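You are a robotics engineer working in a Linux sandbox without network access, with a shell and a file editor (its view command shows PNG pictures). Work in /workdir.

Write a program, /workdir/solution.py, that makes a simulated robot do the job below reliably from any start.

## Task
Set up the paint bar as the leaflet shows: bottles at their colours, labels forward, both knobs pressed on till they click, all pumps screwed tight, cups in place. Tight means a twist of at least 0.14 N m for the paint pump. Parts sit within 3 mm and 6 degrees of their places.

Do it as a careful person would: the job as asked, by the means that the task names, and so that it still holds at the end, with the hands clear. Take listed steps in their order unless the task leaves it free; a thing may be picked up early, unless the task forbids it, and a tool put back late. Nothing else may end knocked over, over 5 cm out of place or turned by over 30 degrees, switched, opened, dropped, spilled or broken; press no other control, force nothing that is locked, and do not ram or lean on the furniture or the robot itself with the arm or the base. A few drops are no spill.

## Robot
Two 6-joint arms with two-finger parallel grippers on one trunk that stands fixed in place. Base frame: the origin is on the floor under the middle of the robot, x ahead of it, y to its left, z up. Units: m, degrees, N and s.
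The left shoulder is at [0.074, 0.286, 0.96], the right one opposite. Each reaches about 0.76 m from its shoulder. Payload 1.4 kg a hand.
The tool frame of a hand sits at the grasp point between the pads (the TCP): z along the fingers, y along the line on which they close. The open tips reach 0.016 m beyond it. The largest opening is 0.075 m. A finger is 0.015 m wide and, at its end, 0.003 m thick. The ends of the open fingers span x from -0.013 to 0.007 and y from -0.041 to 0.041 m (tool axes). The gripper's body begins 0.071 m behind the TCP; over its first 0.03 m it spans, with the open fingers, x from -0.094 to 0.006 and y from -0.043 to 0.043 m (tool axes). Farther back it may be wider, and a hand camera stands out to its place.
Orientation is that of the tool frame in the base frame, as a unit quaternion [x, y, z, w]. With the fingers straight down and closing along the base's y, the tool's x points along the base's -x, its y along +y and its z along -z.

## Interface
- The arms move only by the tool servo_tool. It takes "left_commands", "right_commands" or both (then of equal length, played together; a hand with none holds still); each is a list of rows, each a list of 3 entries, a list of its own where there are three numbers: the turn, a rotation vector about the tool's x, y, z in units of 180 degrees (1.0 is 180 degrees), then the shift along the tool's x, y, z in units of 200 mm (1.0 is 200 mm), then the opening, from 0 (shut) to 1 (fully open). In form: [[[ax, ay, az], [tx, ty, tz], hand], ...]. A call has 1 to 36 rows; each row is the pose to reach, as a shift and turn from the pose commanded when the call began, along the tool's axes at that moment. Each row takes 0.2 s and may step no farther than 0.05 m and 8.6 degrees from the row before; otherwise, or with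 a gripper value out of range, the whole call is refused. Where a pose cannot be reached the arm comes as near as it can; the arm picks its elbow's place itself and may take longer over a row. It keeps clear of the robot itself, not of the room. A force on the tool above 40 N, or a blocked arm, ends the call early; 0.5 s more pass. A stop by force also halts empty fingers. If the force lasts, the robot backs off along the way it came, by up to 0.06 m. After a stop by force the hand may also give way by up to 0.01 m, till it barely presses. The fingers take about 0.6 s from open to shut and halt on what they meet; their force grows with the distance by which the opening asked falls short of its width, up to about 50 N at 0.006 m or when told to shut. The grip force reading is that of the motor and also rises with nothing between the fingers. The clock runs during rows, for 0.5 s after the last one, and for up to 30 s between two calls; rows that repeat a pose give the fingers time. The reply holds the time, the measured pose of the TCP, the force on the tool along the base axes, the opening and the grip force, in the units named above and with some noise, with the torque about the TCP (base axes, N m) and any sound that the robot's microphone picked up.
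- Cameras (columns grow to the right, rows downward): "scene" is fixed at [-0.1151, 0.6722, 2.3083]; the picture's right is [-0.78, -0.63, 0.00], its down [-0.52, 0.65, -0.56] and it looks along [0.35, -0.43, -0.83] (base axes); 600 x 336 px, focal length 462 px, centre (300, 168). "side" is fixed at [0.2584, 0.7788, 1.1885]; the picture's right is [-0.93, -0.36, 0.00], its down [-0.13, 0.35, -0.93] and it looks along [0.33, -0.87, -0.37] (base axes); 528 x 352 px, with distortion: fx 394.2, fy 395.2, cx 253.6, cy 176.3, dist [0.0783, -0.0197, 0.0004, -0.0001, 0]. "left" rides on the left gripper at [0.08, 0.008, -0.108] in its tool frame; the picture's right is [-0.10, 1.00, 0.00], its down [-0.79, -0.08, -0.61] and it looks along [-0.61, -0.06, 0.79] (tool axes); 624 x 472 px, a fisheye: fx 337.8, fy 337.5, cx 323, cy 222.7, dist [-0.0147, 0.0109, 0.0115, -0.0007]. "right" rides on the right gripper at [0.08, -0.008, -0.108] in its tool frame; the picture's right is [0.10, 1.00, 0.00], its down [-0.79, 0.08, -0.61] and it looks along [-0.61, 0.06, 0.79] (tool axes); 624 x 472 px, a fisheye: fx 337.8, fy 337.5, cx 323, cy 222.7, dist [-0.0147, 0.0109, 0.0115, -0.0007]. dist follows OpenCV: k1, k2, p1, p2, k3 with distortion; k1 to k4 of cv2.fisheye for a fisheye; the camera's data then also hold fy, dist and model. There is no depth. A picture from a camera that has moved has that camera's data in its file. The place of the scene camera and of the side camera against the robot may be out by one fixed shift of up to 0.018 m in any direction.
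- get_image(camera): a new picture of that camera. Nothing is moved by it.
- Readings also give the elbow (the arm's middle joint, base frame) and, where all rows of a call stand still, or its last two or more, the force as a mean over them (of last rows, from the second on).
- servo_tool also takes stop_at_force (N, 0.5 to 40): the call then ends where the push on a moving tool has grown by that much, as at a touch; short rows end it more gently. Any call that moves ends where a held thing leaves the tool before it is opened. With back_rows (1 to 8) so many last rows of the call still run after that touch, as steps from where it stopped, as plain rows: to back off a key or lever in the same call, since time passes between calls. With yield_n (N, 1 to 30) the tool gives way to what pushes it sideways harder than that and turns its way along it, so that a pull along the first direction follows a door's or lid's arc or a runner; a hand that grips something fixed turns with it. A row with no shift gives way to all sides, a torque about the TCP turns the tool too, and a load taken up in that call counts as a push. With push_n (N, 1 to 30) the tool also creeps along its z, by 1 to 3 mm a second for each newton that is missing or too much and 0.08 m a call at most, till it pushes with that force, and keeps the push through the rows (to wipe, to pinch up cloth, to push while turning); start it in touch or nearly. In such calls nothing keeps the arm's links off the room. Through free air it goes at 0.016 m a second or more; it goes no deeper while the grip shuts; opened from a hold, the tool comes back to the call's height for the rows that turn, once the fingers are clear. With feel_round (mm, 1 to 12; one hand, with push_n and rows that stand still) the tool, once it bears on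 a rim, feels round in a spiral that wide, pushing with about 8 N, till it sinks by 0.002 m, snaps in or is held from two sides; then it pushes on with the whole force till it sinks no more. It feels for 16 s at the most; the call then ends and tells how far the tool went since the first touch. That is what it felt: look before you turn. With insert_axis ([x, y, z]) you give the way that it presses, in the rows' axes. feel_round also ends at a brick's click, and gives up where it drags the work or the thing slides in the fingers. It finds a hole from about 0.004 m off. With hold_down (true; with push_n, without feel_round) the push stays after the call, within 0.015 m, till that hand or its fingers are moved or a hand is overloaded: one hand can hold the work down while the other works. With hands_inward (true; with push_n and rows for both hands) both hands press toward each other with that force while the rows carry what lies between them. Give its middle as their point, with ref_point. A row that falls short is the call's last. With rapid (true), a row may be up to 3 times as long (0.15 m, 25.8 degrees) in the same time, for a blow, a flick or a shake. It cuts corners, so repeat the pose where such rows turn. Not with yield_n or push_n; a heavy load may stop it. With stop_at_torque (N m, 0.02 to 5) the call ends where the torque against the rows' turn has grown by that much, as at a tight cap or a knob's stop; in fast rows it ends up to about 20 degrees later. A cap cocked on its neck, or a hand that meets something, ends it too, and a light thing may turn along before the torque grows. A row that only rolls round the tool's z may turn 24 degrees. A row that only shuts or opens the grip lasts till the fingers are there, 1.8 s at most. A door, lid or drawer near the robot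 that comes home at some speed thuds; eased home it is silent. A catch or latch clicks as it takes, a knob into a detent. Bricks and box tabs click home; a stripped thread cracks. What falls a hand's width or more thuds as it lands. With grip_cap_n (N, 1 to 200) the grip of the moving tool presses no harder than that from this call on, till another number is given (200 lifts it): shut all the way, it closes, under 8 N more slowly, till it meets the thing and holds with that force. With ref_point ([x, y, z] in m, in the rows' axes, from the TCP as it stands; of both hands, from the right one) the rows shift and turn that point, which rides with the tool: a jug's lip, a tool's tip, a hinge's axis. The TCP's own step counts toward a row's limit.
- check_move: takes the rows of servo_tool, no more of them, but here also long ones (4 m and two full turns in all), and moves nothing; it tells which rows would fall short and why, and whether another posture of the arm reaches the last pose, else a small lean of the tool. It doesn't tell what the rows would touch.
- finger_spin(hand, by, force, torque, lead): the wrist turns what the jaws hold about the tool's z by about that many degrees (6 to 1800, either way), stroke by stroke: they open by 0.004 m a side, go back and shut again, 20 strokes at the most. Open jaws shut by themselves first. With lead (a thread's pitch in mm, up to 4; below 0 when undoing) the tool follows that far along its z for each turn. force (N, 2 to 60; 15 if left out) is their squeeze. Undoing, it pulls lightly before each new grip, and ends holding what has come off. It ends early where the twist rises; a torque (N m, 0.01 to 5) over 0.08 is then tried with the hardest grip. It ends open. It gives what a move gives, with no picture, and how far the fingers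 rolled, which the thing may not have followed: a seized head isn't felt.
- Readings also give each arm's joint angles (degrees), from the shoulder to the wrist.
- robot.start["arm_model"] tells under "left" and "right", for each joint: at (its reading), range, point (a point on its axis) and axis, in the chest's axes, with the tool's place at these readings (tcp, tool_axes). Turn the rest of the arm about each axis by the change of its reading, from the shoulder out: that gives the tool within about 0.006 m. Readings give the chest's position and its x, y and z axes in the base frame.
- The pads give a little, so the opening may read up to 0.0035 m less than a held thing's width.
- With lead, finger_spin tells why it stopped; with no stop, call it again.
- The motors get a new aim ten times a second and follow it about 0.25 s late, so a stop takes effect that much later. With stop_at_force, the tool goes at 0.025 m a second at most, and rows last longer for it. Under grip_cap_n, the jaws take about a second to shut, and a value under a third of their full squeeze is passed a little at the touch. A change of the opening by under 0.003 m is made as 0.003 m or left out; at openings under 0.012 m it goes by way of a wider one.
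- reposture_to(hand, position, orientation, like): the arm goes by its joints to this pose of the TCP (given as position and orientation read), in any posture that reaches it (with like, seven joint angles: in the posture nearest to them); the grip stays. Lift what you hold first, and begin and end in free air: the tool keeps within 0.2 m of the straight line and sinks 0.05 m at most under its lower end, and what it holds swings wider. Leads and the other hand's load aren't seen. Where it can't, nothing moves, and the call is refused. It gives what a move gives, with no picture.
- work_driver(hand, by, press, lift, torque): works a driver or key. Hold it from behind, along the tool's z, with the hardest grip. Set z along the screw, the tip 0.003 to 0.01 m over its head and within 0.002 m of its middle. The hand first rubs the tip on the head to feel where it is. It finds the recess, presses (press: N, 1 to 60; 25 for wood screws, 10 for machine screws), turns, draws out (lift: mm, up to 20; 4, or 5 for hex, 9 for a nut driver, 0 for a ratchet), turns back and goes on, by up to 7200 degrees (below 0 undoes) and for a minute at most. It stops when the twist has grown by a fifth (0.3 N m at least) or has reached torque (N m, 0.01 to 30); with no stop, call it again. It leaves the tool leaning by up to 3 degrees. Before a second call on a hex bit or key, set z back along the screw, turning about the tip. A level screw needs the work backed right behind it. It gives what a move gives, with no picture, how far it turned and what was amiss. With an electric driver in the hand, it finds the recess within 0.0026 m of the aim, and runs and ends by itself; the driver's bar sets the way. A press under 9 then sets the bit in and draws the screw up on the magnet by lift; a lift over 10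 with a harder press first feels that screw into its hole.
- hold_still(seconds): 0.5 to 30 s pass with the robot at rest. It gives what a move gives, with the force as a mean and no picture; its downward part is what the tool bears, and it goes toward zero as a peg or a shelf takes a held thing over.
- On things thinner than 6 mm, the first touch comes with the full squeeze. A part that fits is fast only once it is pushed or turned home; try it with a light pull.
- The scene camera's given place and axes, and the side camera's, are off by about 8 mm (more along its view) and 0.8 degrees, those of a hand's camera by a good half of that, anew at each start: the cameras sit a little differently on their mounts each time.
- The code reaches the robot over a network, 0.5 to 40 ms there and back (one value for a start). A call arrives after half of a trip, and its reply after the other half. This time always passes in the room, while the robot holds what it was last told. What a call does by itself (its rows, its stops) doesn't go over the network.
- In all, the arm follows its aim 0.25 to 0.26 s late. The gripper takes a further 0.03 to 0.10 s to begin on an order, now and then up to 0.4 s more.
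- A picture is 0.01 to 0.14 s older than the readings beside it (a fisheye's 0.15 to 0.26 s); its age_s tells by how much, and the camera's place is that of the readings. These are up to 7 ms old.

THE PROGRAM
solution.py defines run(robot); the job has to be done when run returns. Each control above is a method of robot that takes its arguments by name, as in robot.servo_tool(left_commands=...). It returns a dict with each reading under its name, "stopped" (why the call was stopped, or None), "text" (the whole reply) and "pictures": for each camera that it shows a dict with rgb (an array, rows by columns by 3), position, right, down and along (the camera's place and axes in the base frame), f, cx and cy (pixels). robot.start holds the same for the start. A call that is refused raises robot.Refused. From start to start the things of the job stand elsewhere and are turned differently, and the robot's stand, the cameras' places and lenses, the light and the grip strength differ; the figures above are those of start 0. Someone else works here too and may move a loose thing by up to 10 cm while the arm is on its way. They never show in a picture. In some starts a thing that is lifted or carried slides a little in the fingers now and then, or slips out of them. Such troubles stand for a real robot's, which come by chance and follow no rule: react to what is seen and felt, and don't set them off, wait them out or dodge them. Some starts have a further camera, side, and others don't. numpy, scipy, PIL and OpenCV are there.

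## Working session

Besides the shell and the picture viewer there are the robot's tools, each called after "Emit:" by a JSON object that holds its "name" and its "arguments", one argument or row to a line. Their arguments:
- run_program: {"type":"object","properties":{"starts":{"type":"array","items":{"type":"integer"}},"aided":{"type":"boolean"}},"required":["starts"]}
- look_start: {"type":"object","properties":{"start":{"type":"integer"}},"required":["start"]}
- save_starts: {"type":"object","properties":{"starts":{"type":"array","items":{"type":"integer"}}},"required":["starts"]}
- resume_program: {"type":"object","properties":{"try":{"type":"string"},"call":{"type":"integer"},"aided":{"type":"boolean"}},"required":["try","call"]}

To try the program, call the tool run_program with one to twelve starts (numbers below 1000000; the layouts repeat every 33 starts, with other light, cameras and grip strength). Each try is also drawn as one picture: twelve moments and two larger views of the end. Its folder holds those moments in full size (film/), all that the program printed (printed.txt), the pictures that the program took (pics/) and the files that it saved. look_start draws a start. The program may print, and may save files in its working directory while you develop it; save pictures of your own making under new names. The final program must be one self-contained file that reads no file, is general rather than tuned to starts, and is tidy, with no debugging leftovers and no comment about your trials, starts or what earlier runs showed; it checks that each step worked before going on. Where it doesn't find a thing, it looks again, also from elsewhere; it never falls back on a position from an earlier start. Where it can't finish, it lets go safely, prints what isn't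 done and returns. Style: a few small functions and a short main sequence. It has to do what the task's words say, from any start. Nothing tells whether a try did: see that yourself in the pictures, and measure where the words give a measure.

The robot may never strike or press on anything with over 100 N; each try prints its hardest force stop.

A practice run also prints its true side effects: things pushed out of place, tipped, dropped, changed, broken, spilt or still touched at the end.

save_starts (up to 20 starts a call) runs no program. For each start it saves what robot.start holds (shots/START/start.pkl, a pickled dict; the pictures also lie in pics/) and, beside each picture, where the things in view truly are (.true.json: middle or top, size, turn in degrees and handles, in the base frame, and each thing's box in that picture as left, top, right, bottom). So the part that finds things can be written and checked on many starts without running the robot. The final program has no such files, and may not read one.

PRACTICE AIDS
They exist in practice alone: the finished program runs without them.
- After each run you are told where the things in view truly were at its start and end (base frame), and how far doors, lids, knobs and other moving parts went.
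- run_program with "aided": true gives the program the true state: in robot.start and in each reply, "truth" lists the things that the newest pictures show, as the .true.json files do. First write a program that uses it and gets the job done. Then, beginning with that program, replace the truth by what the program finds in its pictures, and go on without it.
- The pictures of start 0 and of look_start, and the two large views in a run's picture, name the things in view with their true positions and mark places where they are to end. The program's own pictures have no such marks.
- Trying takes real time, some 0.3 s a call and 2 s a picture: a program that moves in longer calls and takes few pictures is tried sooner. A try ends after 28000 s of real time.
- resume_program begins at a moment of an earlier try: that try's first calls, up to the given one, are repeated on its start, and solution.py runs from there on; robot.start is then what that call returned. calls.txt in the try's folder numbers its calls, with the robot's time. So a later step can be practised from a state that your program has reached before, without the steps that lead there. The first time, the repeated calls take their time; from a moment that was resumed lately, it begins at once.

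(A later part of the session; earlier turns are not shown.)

```bash
cd /workdir; cat src/80_handling*; wc -l src/*
```

```text
# ---------------------------------------------------------------- taking and putting

SQUEEZE = {"cup": 5, "pump": 30}


def reach_for(world, plan, thing):
    """Brings the open fingers round the thing, guided by the hand's camera."""
    arm, planned, grip = plan.arm, thing.pose, as_taken(plan.grip)["pose"]
    park(world, world.other(arm))
    set_fingers(world, arm, plan.grip["opening"])
    travel(world, arm, arm.joints.solve(planned @ grip @ BACK_OFF))
    for back_off, tries in ((0.02, 2), (0.0, 6)):
        world.look(arm, *filter(None, (thing.parent, thing)))
        if thing.missed or norm(gap(planned, thing.pose)[3:]) > 0.015:
            raise Trouble(f"the {thing.name} is not where it was")
        arm.settle(thing.pose @ grip @ at(z=-back_off), 0.0016, tries)
    if arm.miss(thing.pose @ grip) > 0.0045:
        arm.back_off()
        raise Trouble(f"the fingers do not get round the {thing.name}")


def shut(plan, thing, force):
    """Shuts the fingers on the thing. If they are stopped, or end too wide or too narrow, they open again."""
    plan.arm.hold = plan.grip
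    with suppress(Trouble):
        plan.arm.grip(0, force)
        if -0.005 < plan.arm.width - plan.grip["width"] < 0.004:
            return
    thing.lost = not thing.parent
    let_go(plan.arm, plan.grip["opening"])
    raise Trouble(f"the fingers missed the {thing.name}")


def close_on(plan, thing):
    """Shuts the fingers; the thing then rides on the hand."""
    arm, swung = plan.arm, plan.arm.pose @ at(yaw=-plan.grip["skew"])
    shut(plan, thing, SQUEEZE.get(thing.name, 200))
    held = inv(swung if plan.grip["skew"] else arm.pose) @ thing.pose
    centred = at(y=-(held @ plan.grip["pose"])[1, 3]) @ held
    thing.put(arm.joints, arm.pose @ centred, thing.play(2 + 8 * abs(plan.grip["skew"])) + spread(1, 1))
    arm.load = thing


def let_go(arm, opening):
    thing, arm.load = arm.load, None
    if thing:
        thing.put(None, thing.pose, thing.play(2))
    arm.grip(opening)
    arm.back_off()


def look_at_load(world, arm, *things):
    """Looks at the load and at these things, and gives those that are proved.
    A load that is missed may have swung round the line on which the fingers close."""
    load, proved = arm.load, world.look(arm, *things, arm.load)
    if not load.missed:
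        return proved
    view, others = world.snap(arm), world.solids(load, *world.arms)
    swings = arm.pose @ at(z=0.008) @ pose(rot(1, rad(np.arange(-90, 91, 10)))) @ at(z=-0.008) @ load.local
    fits = [fit(view, load.shape, T, load.play(4), view.screens + others) for T in swings]
    best = max(fits, key=lambda each: (each.support - 0.6 * load.kind.proof) * np.sqrt(each.count))
    if load.proved_by(best):
        load.put(arm.joints, best.pose, load.play(4))
    return world.look(arm, *things, load)


def take(world, plan, thing, height=0.03):
    """Picks the thing up, provided that it can then be carried to this height over the plan's place."""
    arm, lift = plan.arm, pick_lift(thing)
    world.tried.append(thing.pose @ plan.grip["pose"])
    park(world, world.other(arm))
    ends = shifted(np.array([thing.pose @ as_taken(plan.grip)["pose"], plan.place @ plan.grip["pose"]]), np.array([lift, UP * height]))
    if not Router(world, arm, arm.joints.solve(ends), thing, plan.grip).route():
        raise NoWay(f"there is no way to carry the {thing.name}")
    reach_for(world, plan, thing)
    close_on(plan, thing)
    arm.glide(shifted(arm.pose, lift))
    look_at_load(world, arm)


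def set_down(world, arm, place, opening):
    thing = arm.load
    travel(world, arm, arm.joints.solve(shifted(place, UP * 0.03) @ inv(thing.local)))
    look_at_load(world, arm)
    arm.glide(shifted(place, UP * 0.005) @ inv(thing.local))
    arm.glide(place @ inv(thing.local), 0.006, -UP * (thing.kind.weight + 0.5))
    let_go(arm, opening)
    thing.trust(1)
    world.look(arm, thing)


def plan_in_hand(world, arm, places, lift):
    """The best of the places for the load, held as it is."""
    grip = arm.as_held()
    costs = rate(world, arm, arm.load, places, np.array([grip]), lift)[:, 0] if len(places) else []
    return Plan(costs.min(), arm, grip, places[costs.argmin()]) if np.isfinite(costs).any() else NO_PLAN


def let_down(world, arm):
    """Lowers the load on the spot till it or the hand is just over something, and lets go."""
    path = arm.line(shifted(arm.pose, UP * (TABLE - arm.pose[2, 3])))
    balls = Router(world, arm, path[[0, -1]], arm.load, arm.as_held()).balls(path)
    room = clearance([*world.solids(arm, arm.load), (TABLE_TOP, at(world.edge, 0, TABLE))], *balls).min(1)
    arm.follow(path[np.logical_and.accumulate((room > min(room[0], 0.002) - 0.002) & arm.reaches(path))], 0.01)
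    let_go(arm, arm.hold["opening"])


def put_away(world, arm):
    """Brings the load to the handiest free place. Where that fails time and again, it is let down on the spot."""
    for _ in range(3):
        plan = plan_in_hand(world, arm, free_places(world, arm.load, strict=False), 0.03)
        if plan.arm:
            with suppress(NoWay):
                return set_down(world, arm, plan.place, plan.grip["opening"])
    if world.setbacks < 3 or arm.load.middle[0] < world.edge + 0.02:
        raise Trouble(f"there is no room for the {arm.load.name}")
    let_down(world, arm)


def free_hands(world):
    for arm in sorted(world.arms, key=lambda arm: bool(arm.load)):
        if thing := arm.load:
            put_away(world, arm)
            thing.orient()
        park(world, arm)


def loose_parts(world, *names):
    return [thing for thing in world.named(*names) if not thing.parent]


def difficulty(world, thing):
    return min(taking_costs(world, arm, thing, GRIPS[thing.name]).min() for arm in world.arms)


def handiest(world, name):
    """The loose thing of this kind that is easiest to take, unless one lies on the base."""
    if not (loose := loose_parts(world, name)):
        raise Trouble(f"no {name} is to be seen")
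    return min(loose, key=lambda thing: difficulty(world, thing)
               - 20 * (norm(apply(inv(world.base.pose), thing.middle)[:2] / BASE.half[:2], np.inf) < 1))


def lay_aside(world, thing, keep_out):
    """Moves a thing to a free place outside these solids. Tells whether there was a way."""
    plan = min(plans(world, thing, free_places(world, thing, keep_out), 0.03, False), key=lambda plan: plan.cost, default=NO_PLAN)
    if plan.arm:
        take(world, plan, thing)
        set_down(world, plan.arm, plan.place, plan.grip["opening"])
    return bool(plan.arm)


def make_room(world, thing):
    """If the thing is hard to take, lays aside the loose part that is most in the way."""
    skin, now, costs = apply(thing.pose, thing.shape.skin), difficulty(world, thing), {}
    for other in loose_parts(world, *PARTS) if now > 9 else ():
        place, apart = other.local, cdist(skin, apply(other.pose, other.shape.skin)).min()
        if other is not thing and apart < 0.1:
            other.local = shifted(place, -UP)
            costs[other] = min(difficulty(world, thing), 50) + 30 * apart
            other.local = place
    for other in sorted(costs, key=costs.get):
        if costs[other] < now - 2 and lay_aside(world, other, [(Balls(skin, np.full(len(skin), 0.08)), np.eye(4))]):
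            return


def take_for(world, thing, seat, fair):
    """Takes the thing by the best plan whose ways are free. Gives the plan, and whether it leads to the seat."""
    lift = seat.mouths[0].rim + HOVER
    for _ in range(5):
        with suppress(NoWay):
            make_room(world, thing)
            plan, final = plan_move(world, thing, world.base.pose @ seat.poses, lift, fair)
            if plan.arm:
                take(world, plan, thing, lift if final else 0.03)
                return plan, final
    thing.lost = True
    raise Trouble(f"there is no way to take the {thing.name}")


def fetch(world, seat):
    """Takes a thing for the seat with a grip that can seat it, laying it down on the way if need be. Gives the plan.
    After every other setback, a thing that is still in the hand is tried as it is held."""
    for arm in world.arms:
        if arm.load and arm.load.name == seat.name and arm.hold["final"] and world.setbacks % 2:
            arm.load.orient()
            plan = plan_in_hand(world, arm, world.base.pose @ seat.poses, seat.mouths[0].rim + HOVER)
            if plan.cost < 12 and not len(arm.load.doubtful_faces):
                return plan
    if any(arm.load for arm in world.arms):
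        free_hands(world)
    thing = handiest(world, seat.name)
    for fair in (7, 8, 10, 14, 30):
        if len(thing.doubtful_faces) or thing.name in ("knob", "pump"):
            examine(world, thing)
        plan, final = take_for(world, thing, seat, fair)
        if final:
            return plan
        set_down(world, plan.arm, plan.place, plan.grip["opening"])
    raise Trouble(f"there is no way to seat the {thing.name}")


# ---------------------------------------------------------------- seating

HOVER = 0.012


def nearest_place(world, seat, T):
    """Of the seat's poses on the base, the one that is turned most like this pose in the room."""
    return seat.poses[norm(gap(world.base.pose @ seat.poses, T)[:, :3], axis=1).argmin()]


def over(world, arm, place, height, beside=(0, 0)):
    """The tool's pose that holds the load this high over its place on the base."""
    return world.base.pose @ shifted(place, (*beside, height)) @ inv(arm.load.local)


def height_over(world, thing, place):
    """How far the thing is over its place, where it is farthest."""
    return (apply(inv(world.base.pose) @ thing.pose, thing.shape.skin) - apply(place, thing.shape.skin))[:, 2].max()


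def sits(world, thing, place, proud=0.0042):
    """Whether the thing is seen at its place, or at most this proud of it."""
    off, height = gap(place, inv(world.base.pose) @ thing.pose), height_over(world, thing, place)
    return not thing.missed and norm(off[:3]) < rad(20) and norm(off[3:5]) < 0.007 and -0.01 < height < proud


def occupant(world, seat):
    """The thing that sits in the seat, if any. From then on it rides on the base."""
    for thing in world.named(seat.name):
        place = nearest_place(world, seat, thing.pose)
        if not thing.parent and sits(world, thing, place):
            thing.put(world.base, world.base.pose @ place, spread((0.3, 0.3, 1), 0.6))
        if thing.parent is world.base and norm((thing.local - place)[:2, 3]) < 0.02:
            return thing


def line_up(world, arm, place, height):
    """Holds the load this high over its place, as both cameras see it."""
    thing, seen = arm.load, []
    thing.loosen(thing.play(1.5))
    world.base.loosen(world.base.play(0.7))
    for _ in range(3):
        arm.settle(over(world, arm, place, height), 0.002, 2)
        for eye in (arm, world.other(arm)):
            seen += world.look(eye, world.base, thing)
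        if thing not in seen and thing.missed or not any(world.base in (each, each.parent) for each in seen):
            raise Trouble(f"the {thing.name} is not to be seen over its seat")
        step = gap(arm.pose, over(world, arm, place, height))
        if norm(step[3:]) + 0.1 * norm(step[:3]) < 0.004:
            break
    if thing.name != "pump" and thing.signs.max() > thing.signs[0] + 0.5:
        raise Trouble(f"the {thing.name} is the wrong way round")
    if clearance(world.obstacles(thing, *world.arms), *arm.balls(arm.joints.solve(over(world, arm, place, 0)))).min() < -0.0035:
        raise Trouble(f"the {thing.name} has slid too far in the fingers")


def sunk(world, arm, spot, rim):
    """How far a spot of the tool is under a height of the base."""
    return rim - apply(inv(world.base.pose) @ arm.pose, spot)[2]


def hook_in(world, arm, place, mouth, draw):
    """Tips the load so that one corner dips into the seat, and draws it into the seat's corner, twisting a little."""
    corner, way = place[:3, 3] + mouth.foot, np.sign(mouth.foot[:2])
    spot, push = apply(arm.load.local @ inv(place), corner), world.base.pose[:3, :3] @ (*way * draw, -1)

    def tipped(twist):
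        turn = Rotation.from_rotvec([-0.002 / mouth.foot[1], 0.002 / mouth.foot[0], twist * 0.0008 / mouth.foot[0]])
        return at(*corner) @ pose(turn.as_matrix()) @ at(*-corner) @ place

    arm.settle(over(world, arm, tipped(0), mouth.rim + 0.003, -0.0025 * way), 0.0013, 3, spot)
    arm.glide(over(world, arm, tipped(0), mouth.rim - 0.005, -0.0025 * way), 0.004, -UP, spot)
    for twist in (0, 1, -1, 2, -2):
        arm.glide(over(world, arm, tipped(twist), max(mouth.rim - 0.007, 0)), 0.004, push, spot)
        note('hook', twist, 1e3 * (apply(inv(world.base.pose) @ arm.pose, spot) - corner))
        if sunk(world, arm, spot, corner[2] + mouth.rim) > min(0.0065, mouth.rim / 2):
            arm.glide(over(world, arm, place, 0), 0.004, push - UP * arm.load.kind.weight, spot)
            return True
    return False


def spiral(radius, pitch):
    radii = radius * np.sqrt(np.linspace(0, 1, 120))
    return radii[:, None] * rot(2, 2 * np.pi * radii / pitch)[:, :2, 0]


def stir_in(world, arm, place, mouth):
    """Dips the load's foot into the mouth. Where it lands on the rim, it is stirred round under a light load."""
    spot, rim = apply(arm.load.local, mouth.foot), apply(place, mouth.foot) + UP * mouth.rim

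    def offset():
        return apply(inv(world.base.pose) @ arm.pose, spot) - rim

    def dips(beside):
        arm.glide(over(world, arm, place, mouth.rim - 0.007, beside), 0.004, -0.5 * UP, spot)
        note('dip', 1e3 * beside, 1e3 * offset())
        return offset()[2] < -0.004

    for start in mouth.play * np.array([(0, 0), (1, 1), (-1, -1), (1, -1), (-1, 1)]):
        arm.settle(over(world, arm, place, mouth.rim + 0.003, start), mouth.play / 2, 3, spot)
        if dips(start):
            return True
        stirring = [over(world, arm, place, mouth.rim - 0.003, start + step) for step in spiral(0.005, 0.0012)]
        arm.follow(arm.joints.solve(np.array(stirring)), 0.003, 0 * UP, spot)
        if dips(offset()[:2]):
            return True
        arm.glide(over(world, arm, place, mouth.rim + 0.004, offset()[:2]), 0.01, 0 * UP, spot)
    return False


def lower_in(world, arm, place, seat):
    """Lowers the load into its seat. Tells whether it is seen to sit there."""
    thing = arm.load
    for mouth in seat.mouths:
        if mouth is not seat.mouths[0]:
            arm.glide(over(world, arm, place, mouth.rim + 0.007), 0.01)
        line_up(world, arm, place, mouth.rim + 0.007)
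        if not (hook_in(world, arm, place, mouth, seat.draw) if seat.draw else stir_in(world, arm, place, mouth)):
            return False
    arm.glide(over(world, arm, place, 0), 0.006, -UP * (thing.kind.weight + 1))
    for eye in (arm, world.other(arm)):
        world.look(eye, world.base, thing)
    note('sits', '%.1f' % (1e3 * height_over(world, thing, place)), true_of(world, thing))
    return sits(world, thing, place, seat.proud)


def insert(world, plan, seat):
    """Brings the load over its seat and puts it in, under the other hand's eye."""
    arm, thing, clear, eyes = plan.arm, plan.arm.load, seat.mouths[0].rim + HOVER, []
    place = nearest_place(world, seat, plan.place)
    travel(world, arm, arm.joints.solve(over(world, arm, place, clear)))
    if not any(world.base in (each, each.parent) for each in look_at_load(world, arm, world.base)) and world.base.missed:
        raise Trouble("the base is not where it was")
    for _ in range(3):
        low, points = over(world, arm, place, 0), apply(thing.pose, thing.shape.skin)
        eyes.append(watch(world, arm, points[points[:, 2] < points[:, 2].min() + 0.055], np.array([low, low @ BACK_OFF]), eyes))
        if lower_in(world, arm, place, seat):
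            let_go(arm, plan.grip["opening"])
            world.look(world.other(arm), world.base, thing)
            if thing.name in COLOURS and (len(thing.doubtful_faces) or thing.signs.argmax()):
                examine(world, thing)
            note('sits', '%.1f' % (1e3 * height_over(world, thing, place)))
            if occupant(world, seat):
                return
            break
        arm.glide(over(world, arm, place, clear))
    raise Trouble(f"the {thing.name} does not sit in its seat")


# ---------------------------------------------------------------- making fast

SNUG, TIGHT = 0.11, 0.28  # N m as read, with a margin for the joints' friction.
PITCH = 0.003


def press_on(world, knob):
    """Presses on the knob with the shut fingers, harder and harder, till it clicks."""
    grips = WORKING_GRIPS["knob"]
    rated = [(arm, taking_costs(world, arm, knob, grips)) for arm in world.arms]
    plan = min((Plan(costs.min(), arm, grips[costs.argmin()], None) for arm, costs in rated), key=lambda plan: plan.cost)
    if plan.cost == np.inf:
        raise Trouble("there is no way to press the knob")
    arm, tip = plan.arm, np.array([0, 0, 0.016])
    reach_for(world, plan, knob)
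    arm.heard.clear()
    arm.glide(shifted(arm.pose, -0.005 * UP), 0.004, -2 * UP, tip)
    touch = arm.pose
    for force in (8, 14, 20, 25, 30, 34, 37):
        arm.glide(pose(touch[:3, :3], arm.pose[:3, 3]), 0.008, -force * UP, tip)
        note('press', force, 1e3 * (arm.pose - touch)[:3, 3], arm.force, arm.heard[-1])
        knob.fast = any("snap" in sound or "click" in sound for sound in arm.heard)
        if knob.fast or norm(gap(touch, arm.pose)[3:]) > 0.02:
            break
    arm.glide(touch, 0.02, 0 * UP)
    arm.back_off()
    world.base.loosen(world.base.play(1.5))
    if not knob.fast:
        raise Trouble("the knob does not click")


def felt_twist(arm, point):
    """The twist about an upright axis. Where there seems to be some, it is read three times."""
    twists = [arm.twist(point)]
    while len(twists) < 3 and twists[0] > SNUG:
        arm.pause()
        twists.append(arm.twist(point))
    return np.mean(twists)


def screw(degrees):
    return at(z=-PITCH * degrees / 360, yaw=-rad(degrees))


def twist_on(arm, pump, stroke):
    """Turns the gripped collar by this many degrees, or till it is tight. Once it resists, the steps are short."""
    tool, axis, turned, resisted = arm.pose, at(*pump.pose[:3, 3]), 0, 0
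    while turned < stroke and not pump.fast:
        step = min(10 if pump.snug else 30, stroke - turned)
        tools = axis @ screw(turned + np.arange(5, step + 1, 5)) @ inv(axis) @ tool
        arm.follow(arm.joints.solve(tools), 0.02, -2 * UP)
        pump.local, turned, resisted = pump.local @ screw(step), turned + step, resisted + pump.snug
        twist = felt_twist(arm, axis[:3, 3])
        note('turned %d' % turned, 'twist', [round(float(twist), 2)], arm.force, arm.heard[-1])
        pump.fast, pump.snug = twist > TIGHT, twist > SNUG or 0 < resisted < 4
        if resisted >= 4 or arm.width < arm.hold["width"] - 0.005:
            pump.trust(0.3)  # The fingers have slipped, so the spout may point elsewhere than thought.
            return


def turn_once(world, pump):
    """One stroke on the pump's collar, with a grip that is light enough to slip once the pump is tight."""
    plan = plan_stroke(world, pump, WORKING_GRIPS["pump"], pump.pose @ at(yaw=-rad(np.arange(0, 241, 10))), 0.045)
    if not (arm := plan.arm):
        raise Trouble("there is no way to turn the pump")
    reach_for(world, plan, pump)
    shut(plan, pump, SQUEEZE["pump"])
    note('stroke', arm.side, len(plan.place), 'w %.1f' % (1e3 * arm.width), arm.reply[arm.side + '_grasp_force'], true_of(world, pump))
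    try:
        twist_on(arm, pump, 10 * len(plan.place) - 10)
        arm.glide(arm.pose, 0.02, 0 * UP)
    finally:
        let_go(arm, plan.grip["opening"])
        world.base.loosen(world.base.play(1))


def screw_on(world, pump):
    pump.trust(0.3 if world.setbacks else 1.5)
    for _ in range(24):
        if len(pump.doubtful_faces):
            examine(world, pump)
        pump.orient()
        pump.trust(1.5)
        turn_once(world, pump)
        if pump.fast:
            return
    raise Trouble("the pump does not get tight")


FASTEN = {"knob": press_on, "pump": screw_on}


# ---------------------------------------------------------------- the base

CARRY = 0.028


def base_goal(world):
    """Near the robot, midway between the trays, with its front towards the robot."""
    trays = [tray.pose[1, 3] for tray in world.named("left tray", "right tray")]
    return at(max(world.edge + 0.085, 0.40), np.mean(trays) if len(trays) == 2 else world.base.pose[1, 3], TABLE, -np.pi / 2)


def base_way(start, goal, turn):
    """The poses of the base as it is drawn to the goal's place and then turned by this angle, just off the table."""
    shift = (goal - start)[:3, 3] * (1, 1, 0)
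    drawn = shifted(start, np.linspace(0 * shift, shift, int(100 * norm(shift)) + 2) + UP * CARRY)
    return np.r_[drawn, drawn[-1] @ at(yaw=np.linspace(0, turn, int(12 * abs(turn)) + 2)[1:])]


def clear_site(world):
    """Lays aside the parts that are where the base is to stand."""
    site = [(BASE, base_goal(world))]
    for thing in loose_parts(world, *PARTS):
        if clearance(site, apply(thing.pose, thing.shape.skin)).min() < 0.012 and not lay_aside(world, thing, site):
            raise Trouble(f"there is no room for the {thing.name}")


def carry_base(world, plan):
    arm, base = plan.arm, world.base
    reach_for(world, plan, base)
    close_on(plan, base)
    tools = plan.place @ inv(base.local)
    try:
        arm.settle(tools[0], 0.003, 2)
        arm.follow(arm.joints.solve(tools), 0.02)
    finally:
        if arm.width > 0.002:
            down = shifted(arm.pose, UP * (tools[0, 2, 3] - CARRY - arm.pose[2, 3]))
            arm.glide(down, 0.008, 0 * UP)
            arm.glide(down, 0.008, -UP * base.kind.weight)
        let_go(arm, plan.grip["opening"])
        base.put(None, at(*base.pose[:2, 3], TABLE, heading(base.pose)), base.play(4))
    if base not in world.look(arm, base) and base.missed:
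        raise Trouble("the base is not where it was put")


def place_base(world):
    """Sets the empty base where both arms can work on it."""
    base = world.base
    for _ in range(8):
        goal = base_goal(world)
        turn = wrap(heading(goal) - heading(base.pose))
        if norm((goal - base.pose)[:2, 3]) < 0.02 and abs(turn) < rad(7):
            return
        free_hands(world)
        clear_site(world)
        ways = [base_way(base.pose, goal, each) for each in (turn, turn - np.sign(turn) * 2 * np.pi)]
        plan = min((plan_stroke(world, base, GRIPS["base"], way, CARRY) for way in ways), key=lambda plan: plan.cost)
        if not plan.arm:
            plan = plan_stroke(world, base, WORKING_GRIPS["base"], ways[0][:9], CARRY)
        if not plan.arm:
            raise Trouble("the base is out of reach")
        carry_base(world, plan)


    13 src/00_head.py
   151 src/10_geometry.py
    39 src/15_paints.py
   164 src/20_shapes.py
    82 src/22_body.py
    35 src/25_kinds.py
   144 src/30_views.py
   125 src/40_belief.py
   139 src/50_finding.py
   193 src/55_arm.py
   294 src/60_world.py
    75 src/65_grips.py
    18 src/68_seats.py
   316 src/70_planning.py
   117 src/75_looking.py
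   507 src/80_handling.py
    87 src/90_main.py
  2499 total
```

View /workdir/runs/033_start147/film.png

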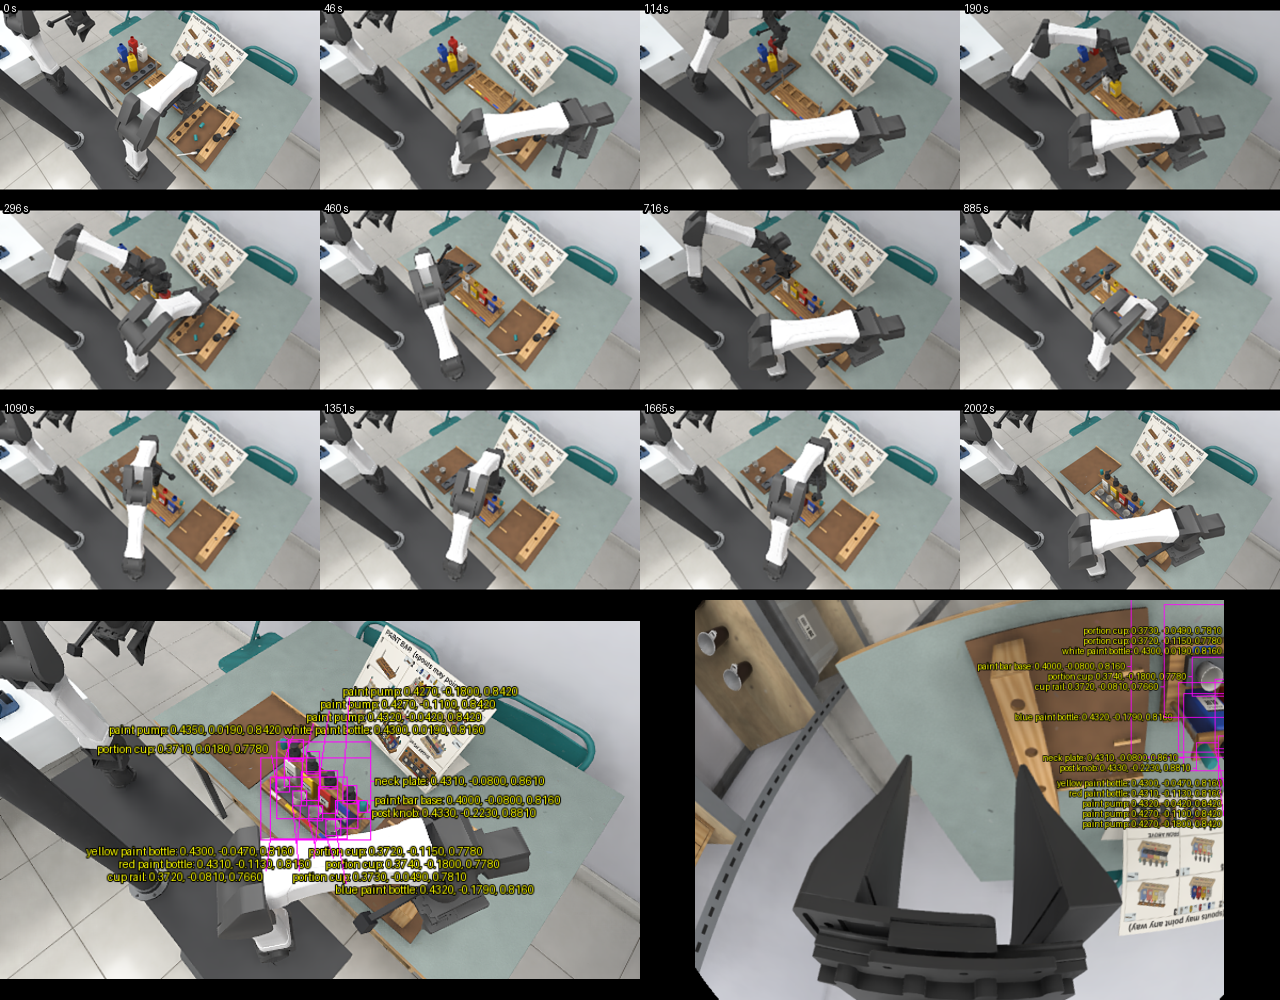

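```bash
cd /workdir; cat src/90_main.py src/68_seats.py src/25_kinds.py; grep -n -i "cup\|rail" src/20_shapes.py src/65_grips.py
```

```text
# ---------------------------------------------------------------- when something has gone wrong

def draw_clear(world, arm):
    """Raises the load straight up till it is free of the other things."""
    thing = arm.load
    raised = shifted(thing.pose, np.outer(np.arange(0, 0.13, 0.01), UP))
    free = clearance(world.solids(thing, *world.arms), apply(raised, thing.shape.skin)).min(1) > 0.005
    arm.glide_towards(raised[free.argmax()] @ inv(thing.local), 0.01)


def seek_dropped(world, arm):
    """Looks whether what has left the hand is still there, or has dropped into the seat under it."""
    thing = arm.load
    let_go(arm, WIDEST / 2)
    for place in (world.base.pose @ nearest_place(world, seat, thing.pose) for seat in SEATS if seat.name == thing.name):
        if norm((place - thing.pose)[:2, 3]) < 0.012:
            thing.put(None, place, thing.play(2))
    thing.lost = thing not in world.look(arm, thing)


def check_load(world, arm):
    """Where the load is not seen where it is thought to be, it is sought where it was gripped."""
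    thing = arm.load
    if thing not in look_at_load(world, arm) and world.setbacks > 1:
        thing.put(arm.joints, arm.pose @ inv(arm.hold["pose"]), thing.play(4))
        thing.trust(0.1)
        look_at_load(world, arm)
    draw_clear(world, arm)


def take_stock(world):
    """Gets the hands clear, and looks the table over anew."""
    for arm in world.arms:
        if arm.load:
            arm.pause(8)  # Emptied fingers take a while to shut.
        if arm.load and arm.width < 0.002:
            seek_dropped(world, arm)
        elif arm.load:
            check_load(world, arm)
        elif clearance(world.obstacles(arm), *arm.balls()).min() < 0.003:
            arm.back_off()
    survey(world)


def persist(world, step, *arguments):
    """Does a step. After a setback, or a reckoning that comes to nothing, it takes stock and tries again. Tells whether it was done."""
    world.tried = []
    for world.setbacks in range(9):
        try:
            if world.setbacks:
                take_stock(world)
            step(world, *arguments)
            return True
        except (Trouble, ArithmeticError, IndexError, ValueError) as trouble:
            print("Setback:", trouble)
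    return False


# ---------------------------------------------------------------- the job

def is_done(world, seat):
    thing = occupant(world, seat)
    return bool(thing) and (thing.fast or seat.name not in FASTEN)


def install(world, seat):
    if not any(thing.parent is world.base for thing in world.things):
        place_base(world)
    if not occupant(world, seat):
        insert(world, fetch(world, seat), seat)
    if not is_done(world, seat):
        FASTEN[seat.name](world, occupant(world, seat))


def undone(world):
    return [seat for seat in SEATS if not is_done(world, seat)]


def run(robot):
    world = World(robot)
    if persist(world, survey):
        for _ in range(len(SEATS) + 3):
            if not undone(world) or not persist(world, install, undone(world)[0]):
                break
    persist(world, free_hands)
    names = [seat.name for seat in undone(world)]
    print("Not done: " + ", ".join(names) if names else "The paint bar is set up.")
# Where each thing belongs on the base: its poses there, the mouths that it passes on its way in, the highest first,
# and how far over its place it may be let go. A square thing is hooked in by a corner, and drawn aside with a force (N).
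# A mouth tells how far over its place the thing is there, the point that enters first (from the thing's origin, in the
# base's axes), and the play.
Seat = namedtuple("Seat", "name poses mouths proud draw", defaults=[0.0042, 0.0])
Mouth = namedtuple("Mouth", "rim foot play", defaults=[0.0015])
STATION_XS, POST_XS, BACK_Y, FRONT_Y = (np.array(mm) / 1e3 for mm in (STATIONS, POSTS, BACK_ROW, FRONT_ROW))
SEATS = (
    *[Seat(colour, at([x], BACK_Y, 0.008), [Mouth(0.016, (0.024, -0.024, 0))], 0.0053, 1.0) for colour, x in zip(COLOURS, STATION_XS)],
    Seat("plate", at(0, BACK_Y, 0.1175) @ turns(2), [Mouth(0.0335, (0, 0, 0))], 0.011),
    *[Seat("knob", at(x, BACK_Y, 0.1415) @ turns(36), [Mouth(0.024, (0, 0, -0.0145))], 0.008) for x in POST_XS],
    *[Seat("pump", at(x, BACK_Y, 0.1447) @ turns(36), [Mouth(0.107, (0, 0, -0.1075), 0.004), Mouth(0.0085, (0, 0, -0.009))]) for x in STATION_XS],
    Seat("rail", at(0, FRONT_Y, 0.018) @ turns(2), [Mouth(0.006, (0.13, -0.023, 0))], draw=2.5),
    *[Seat("cup", at(x, FRONT_Y, 0.023) @ turns(12), [Mouth(0.011, (0, 0, 0))], 0.009) for x in STATION_XS[::-1]],
)
PARTS = {seat.name for seat in SEATS}


def turns(count, span=360):
    return at(yaw=rad(span) * np.arange(count) / count)


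def lying(z, lean=90):
    return pose(rot(1, rad(lean)), (0, 0, z))


# A kind of thing: how many there are, groups of poses in which it may rest (but for x and y), a point that
# shows a telling paint, how many places to try, the edge support that proves it, how far it may lean
# (degrees), how far to the left of the base it is laid out, its weight (N), and how it may lie after a fall.
Kind = namedtuple("Kind", "shape number rests key seeds proof lean sides weight fallen", defaults=[0.0, []])
TABLE, TRAY_TOP = 0.74, 0.746
STANDING = at(z=0.743)
TOPPLING = (*COLOURS, "cup")
PERCHES = (0.012, 0.024, 0.038, 0.12, 0.14)
LEFT, RIGHT, MIDDLE = (0.0, 0.62), (-0.62, -0.08), (-0.25, 0.25)
KINDS = {
    "base": Kind(BASE, 1, [turns(72) @ at(z=TABLE)], ((33, -59, 24), "red"), 250, 0.4, 0.05, MIDDLE, 6.0),
    "left tray": Kind(TRAY, 1, [turns(1) @ at(z=TABLE)], ((0, 0, 6), "tray"), 2000, 0.2, 0.05, (0.15, 0.5)),
    "right tray": Kind(TRAY, 1, [turns(1) @ at(z=TABLE)], ((0, 0, 6), "tray"), 2000, 0.2, 0.05, (-0.5, -0.15)),
    "rack": Kind(RACK, 1, [turns(36, 180) @ at(z=TRAY_TOP)], ((0, 0, 105), "wood"), 1200, 0.33, 0.2, RIGHT),
    **{colour: Kind(BOTTLES[colour], 1, [turns(6, 90) @ STANDING], ((0, 0, 80), colour), 1500 if colour == "white" else 200, 0.3, 0.5, LEFT,
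                    2.7, [turns(24) @ lying(TABLE + 0.026 * np.sin(rad(lean)), lean) for lean in (90, 65, 45, 25)]) for colour in COLOURS[::-1]},
    "plate": Kind(PLATE, 1, [turns(36, 180) @ at(z=0.753)], ((0, 0, 8), "wood"), 1500, 0.35, 1, RIGHT, 0.5, [turns(36, 180) @ STANDING]),
    "rail": Kind(RAIL, 1, [turns(36, 180) @ STANDING], ((0, 0, 16), "slate"), 900, 0.35, 1.5, (-0.15, 0.6), 1.0),
    "leaflet": Kind(LEAFLET, 1, [turns(1) @ lying(TABLE, -65)], ((10, 0, 0), "white"), 2000, 0.2, 4, MIDDLE),
    "cup": Kind(CUP, 4, [turns(1) @ STANDING], ((0, 0, 20), "cup"), 3000, 0.4, 3, LEFT,
                0.0, [turns(12) @ lying(0.758, 82), turns(1) @ lying(0.775, 180)]),
    "knob": Kind(KNOB, 2, [turns(9, 180) @ lying(0.754), turns(1) @ at(z=0.76)], ((0, 0, 0), "teal"), 150, 0.5, 2, RIGHT),
    "pump": Kind(PUMP, 4, [turns(36) @ lying(0.76), turns(1) @ at(z=0.86), turns(6) @ lying(0.856, 15)], ((0, 0, 0), "black"), 500, 0.33, 5, RIGHT,
                 0.25, [turns(24) @ lying(z, lean) for z, lean in ((0.76, 110), (0.77, 135), (0.78, 70), (0.81, 50), (0.83, 30))]),
}


src/20_shapes.py:153:RAIL = Shape([Prism("slate", 260, 46, 0, 16, crisp=True)], [rod(None, 34, 16, 16, x) for x in STATIONS])
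src/20_shapes.py:154:CUP = Shape([rod("cup", 30, 0, 31.5, flare=8.6)])
src/65_grips.py:58:    "rail": usable(RAIL, grips((0, 0, 10), 4, 46, 66, (0, 180), (0, 15, 30, 45), final=False),
src/65_grips.py:61:    "cup": usable(CUP, grips((0, 0, 29), 7, 38, 53, ROUND, (0, 15, 30, 45), best=15),
```

```bash
cd /workdir; ls runs/033_start147/pics | grep png | sort -n | tail -60 | tr '\n' ' '; cat w/sv.py; cat w/cs.py
```

```text
1290_left.png 1295_left.png 1297_right.png 1306_left.png 1308_right.png 1312_right.png 1318_left.png 1322_left.png 1327_left.png 1335_left.png 1339_left.png 1341_right.png 1348_left.png 1350_right.png 1354_right.png 1360_left.png 1364_left.png 1372_left.png 1378_left.png 1382_left.png 1384_right.png 1391_left.png 1393_right.png 1397_right.png 1403_left.png 1407_left.png 1413_left.png 1419_left.png 1423_left.png 1425_right.png 1432_left.png 1434_right.png 1438_right.png 1445_left.png 1448_left.png 1451_left.png 1454_left.png 1457_left.png 1460_left.png 1463_left.png 1466_left.png 1470_right.png 1473_right.png 1476_right.png 1479_right.png 1482_right.png 1485_right.png 1488_right.png 1492_right.png 1498_right.png 1501_right.png 1508_right.png 1512_right.png 1516_right.png 1518_left.png 1521_right.png 1523_left.png 1528_right.png 1530_left.png 1534_left.png # sv.py run start calls... : overlay of belief on looks ; call:name crops round a thing
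from vis import *
def getview(run,st,n):
    v=View.__new__(View); v.rgb,v.free,v.dist,v.focal,v.middle,v.table,v.camera,things,state,scr,v.tool,v.width=pickle.load(open(f'/workdir/runs/{int(run):03d}_start{st}/v_{n}.pkl','rb'))
    v.screens=[(Balls(*b),np.eye(4)) for b in scr]; v.things=things; v.before=pickle.loads(state); return v
def show(v,name=None,scale=1.5,half=80):
    S=[(KINDS[n].shape,T) for n,T in v.things if 'tray' not in n and n!='leaflet']
    if name: scale=450/(2*half)
    im=draw(v,[(s,T,(0,255,0)) for s,T in S],scale,S+v.screens)
    if name:
        c=min((apply(T,KINDS[n].shape.centre) for n,T in v.things if n==name),key=lambda p:norm(v.pixels(p)-(312,200))+300*norm(p-v.camera[:3,3])); c=(v.pixels(c)*scale).astype(int); h=225
        im=cv2.copyMakeBorder(im,h,h,h,h,0); c=np.clip(c,0,[im.shape[1]-2*h,im.shape[0]-2*h]); im=im[c[1]:c[1]+2*h,c[0]:c[0]+2*h]
    return im
if __name__=='__main__':
    ims=[]; run,st=sys.argv[1:3]; labels=[]
    for a in sys.argv[3:]:
        if '/' in a: run,st=a.split('/'); continue
        n,*r=a.split(':'); ims.append(show(getview(run,st,n),r[0] if r else None,1.1,int(r[1]) if len(r)>1 else 80)); labels.append(f'{st}.{n}')
    sheet(ims,3 if ims[0].shape[1]==450 else 2,'/workdir/w/a.png',labels)
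# contact sheet: cs.py start:pic:before:after ...
import sys, glob, json, cv2, numpy as np
rows=[]
for a in sys.argv[1:]:
    d,k,b,f=a.split(':'); k,b,f=int(k),int(b),int(f)
    P={int(x.split('/')[-1].split('_')[0]):x for x in glob.glob(f'../runs/{d}/pics/*.png') if not x.split('/')[-1].startswith('000')}
    ks=sorted(P); L=[l.split() for l in open(f'../runs/{d}/calls.txt')]; G=[l for l in L if l[3]=='get_image']
    i=min(range(len(ks)),key=lambda i:abs(ks[i]-k))
    for j in range(i-b,i+f):
        im=cv2.resize(cv2.imread(P[ks[j]]),(312,236),interpolation=cv2.INTER_AREA); p=json.load(open(P[ks[j]][:-3]+'json'))['position']
        for c,t in (((0,0,0),3),((0,255,255),1)): cv2.putText(im,'%s p%d c%s t%s %s'%(d[-3:],ks[j],G[j][0],G[j][1][:-2],P[ks[j]].split('_')[-1][0]),(3,14),0,0.45,c,t); cv2.putText(im,'%.2f %.2f %.2f'%tuple(p),(3,230),0,0.45,c,t)
        rows.append(im)
n=5
while len(rows)%n: rows.append(0*rows[0])
cv2.imwrite('a.png',np.vstack([np.hstack(rows[i:i+n]) for i in range(0,len(rows),n)]))
```

```bash
cd /workdir/w; python cs.py 033_start147:1534:19:1
```

```text
(no output)
```

View /workdir/w/a.png

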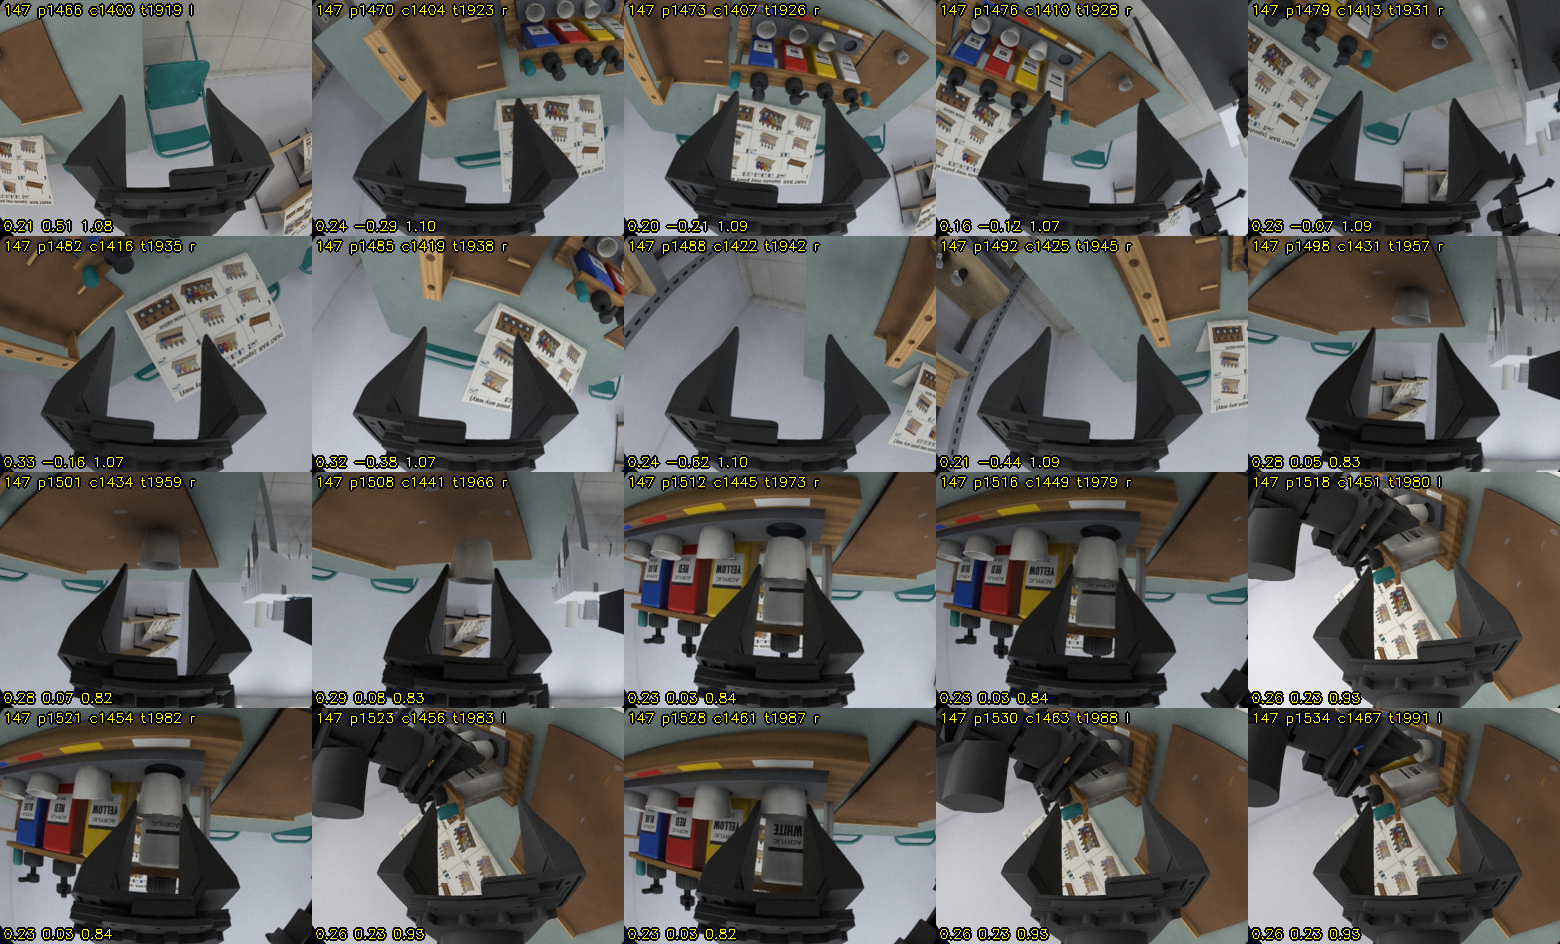

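```bash
cd /workdir/w; python - <<'E'
import cv2, numpy as np
d='../runs/033_start147/pics/'
def crop(n,x0,y0,x1,y1,s=3):
    im=cv2.imread(d+n)[y0:y1,x0:x1]; im=cv2.resize(im,(750,int(750*(y1-y0)/(x1-x0))),interpolation=cv2.INTER_CUBIC); im=im[::-1,::-1]
    out=np.zeros((450,750,3),np.uint8); out[:min(450,len(im))]=im[:450]; cv2.putText(out,n,(5,20),0,0.6,(0,255,255),2); return out
ims=[crop('1512_right.png',0,60,300,240),crop('1528_right.png',20,100,320,280),crop('1473_right.png',270,0,520,150),crop('1476_right.png',30,0,280,150)]
cv2.imwrite('a.png',np.vstack([np.hstack(ims[:2]),np.hstack(ims[2:])]))
E
```

```text
(no output)
```

View /workdir/w/a.png

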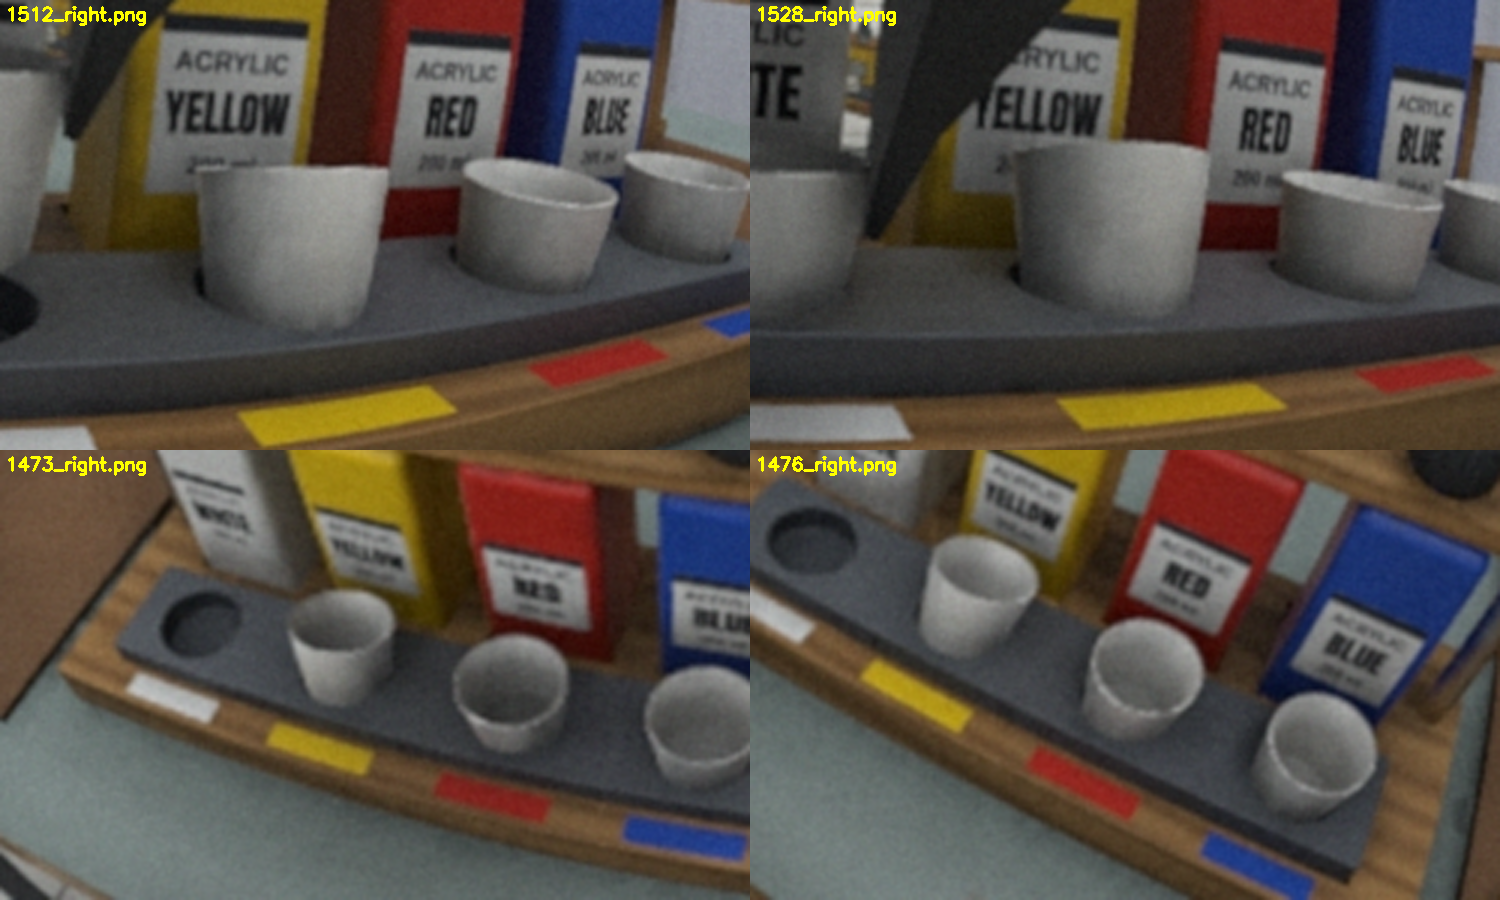

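```bash
cd /workdir/w; python cs.py 033_start147:1403:0:15
```

```text
(no output)
```

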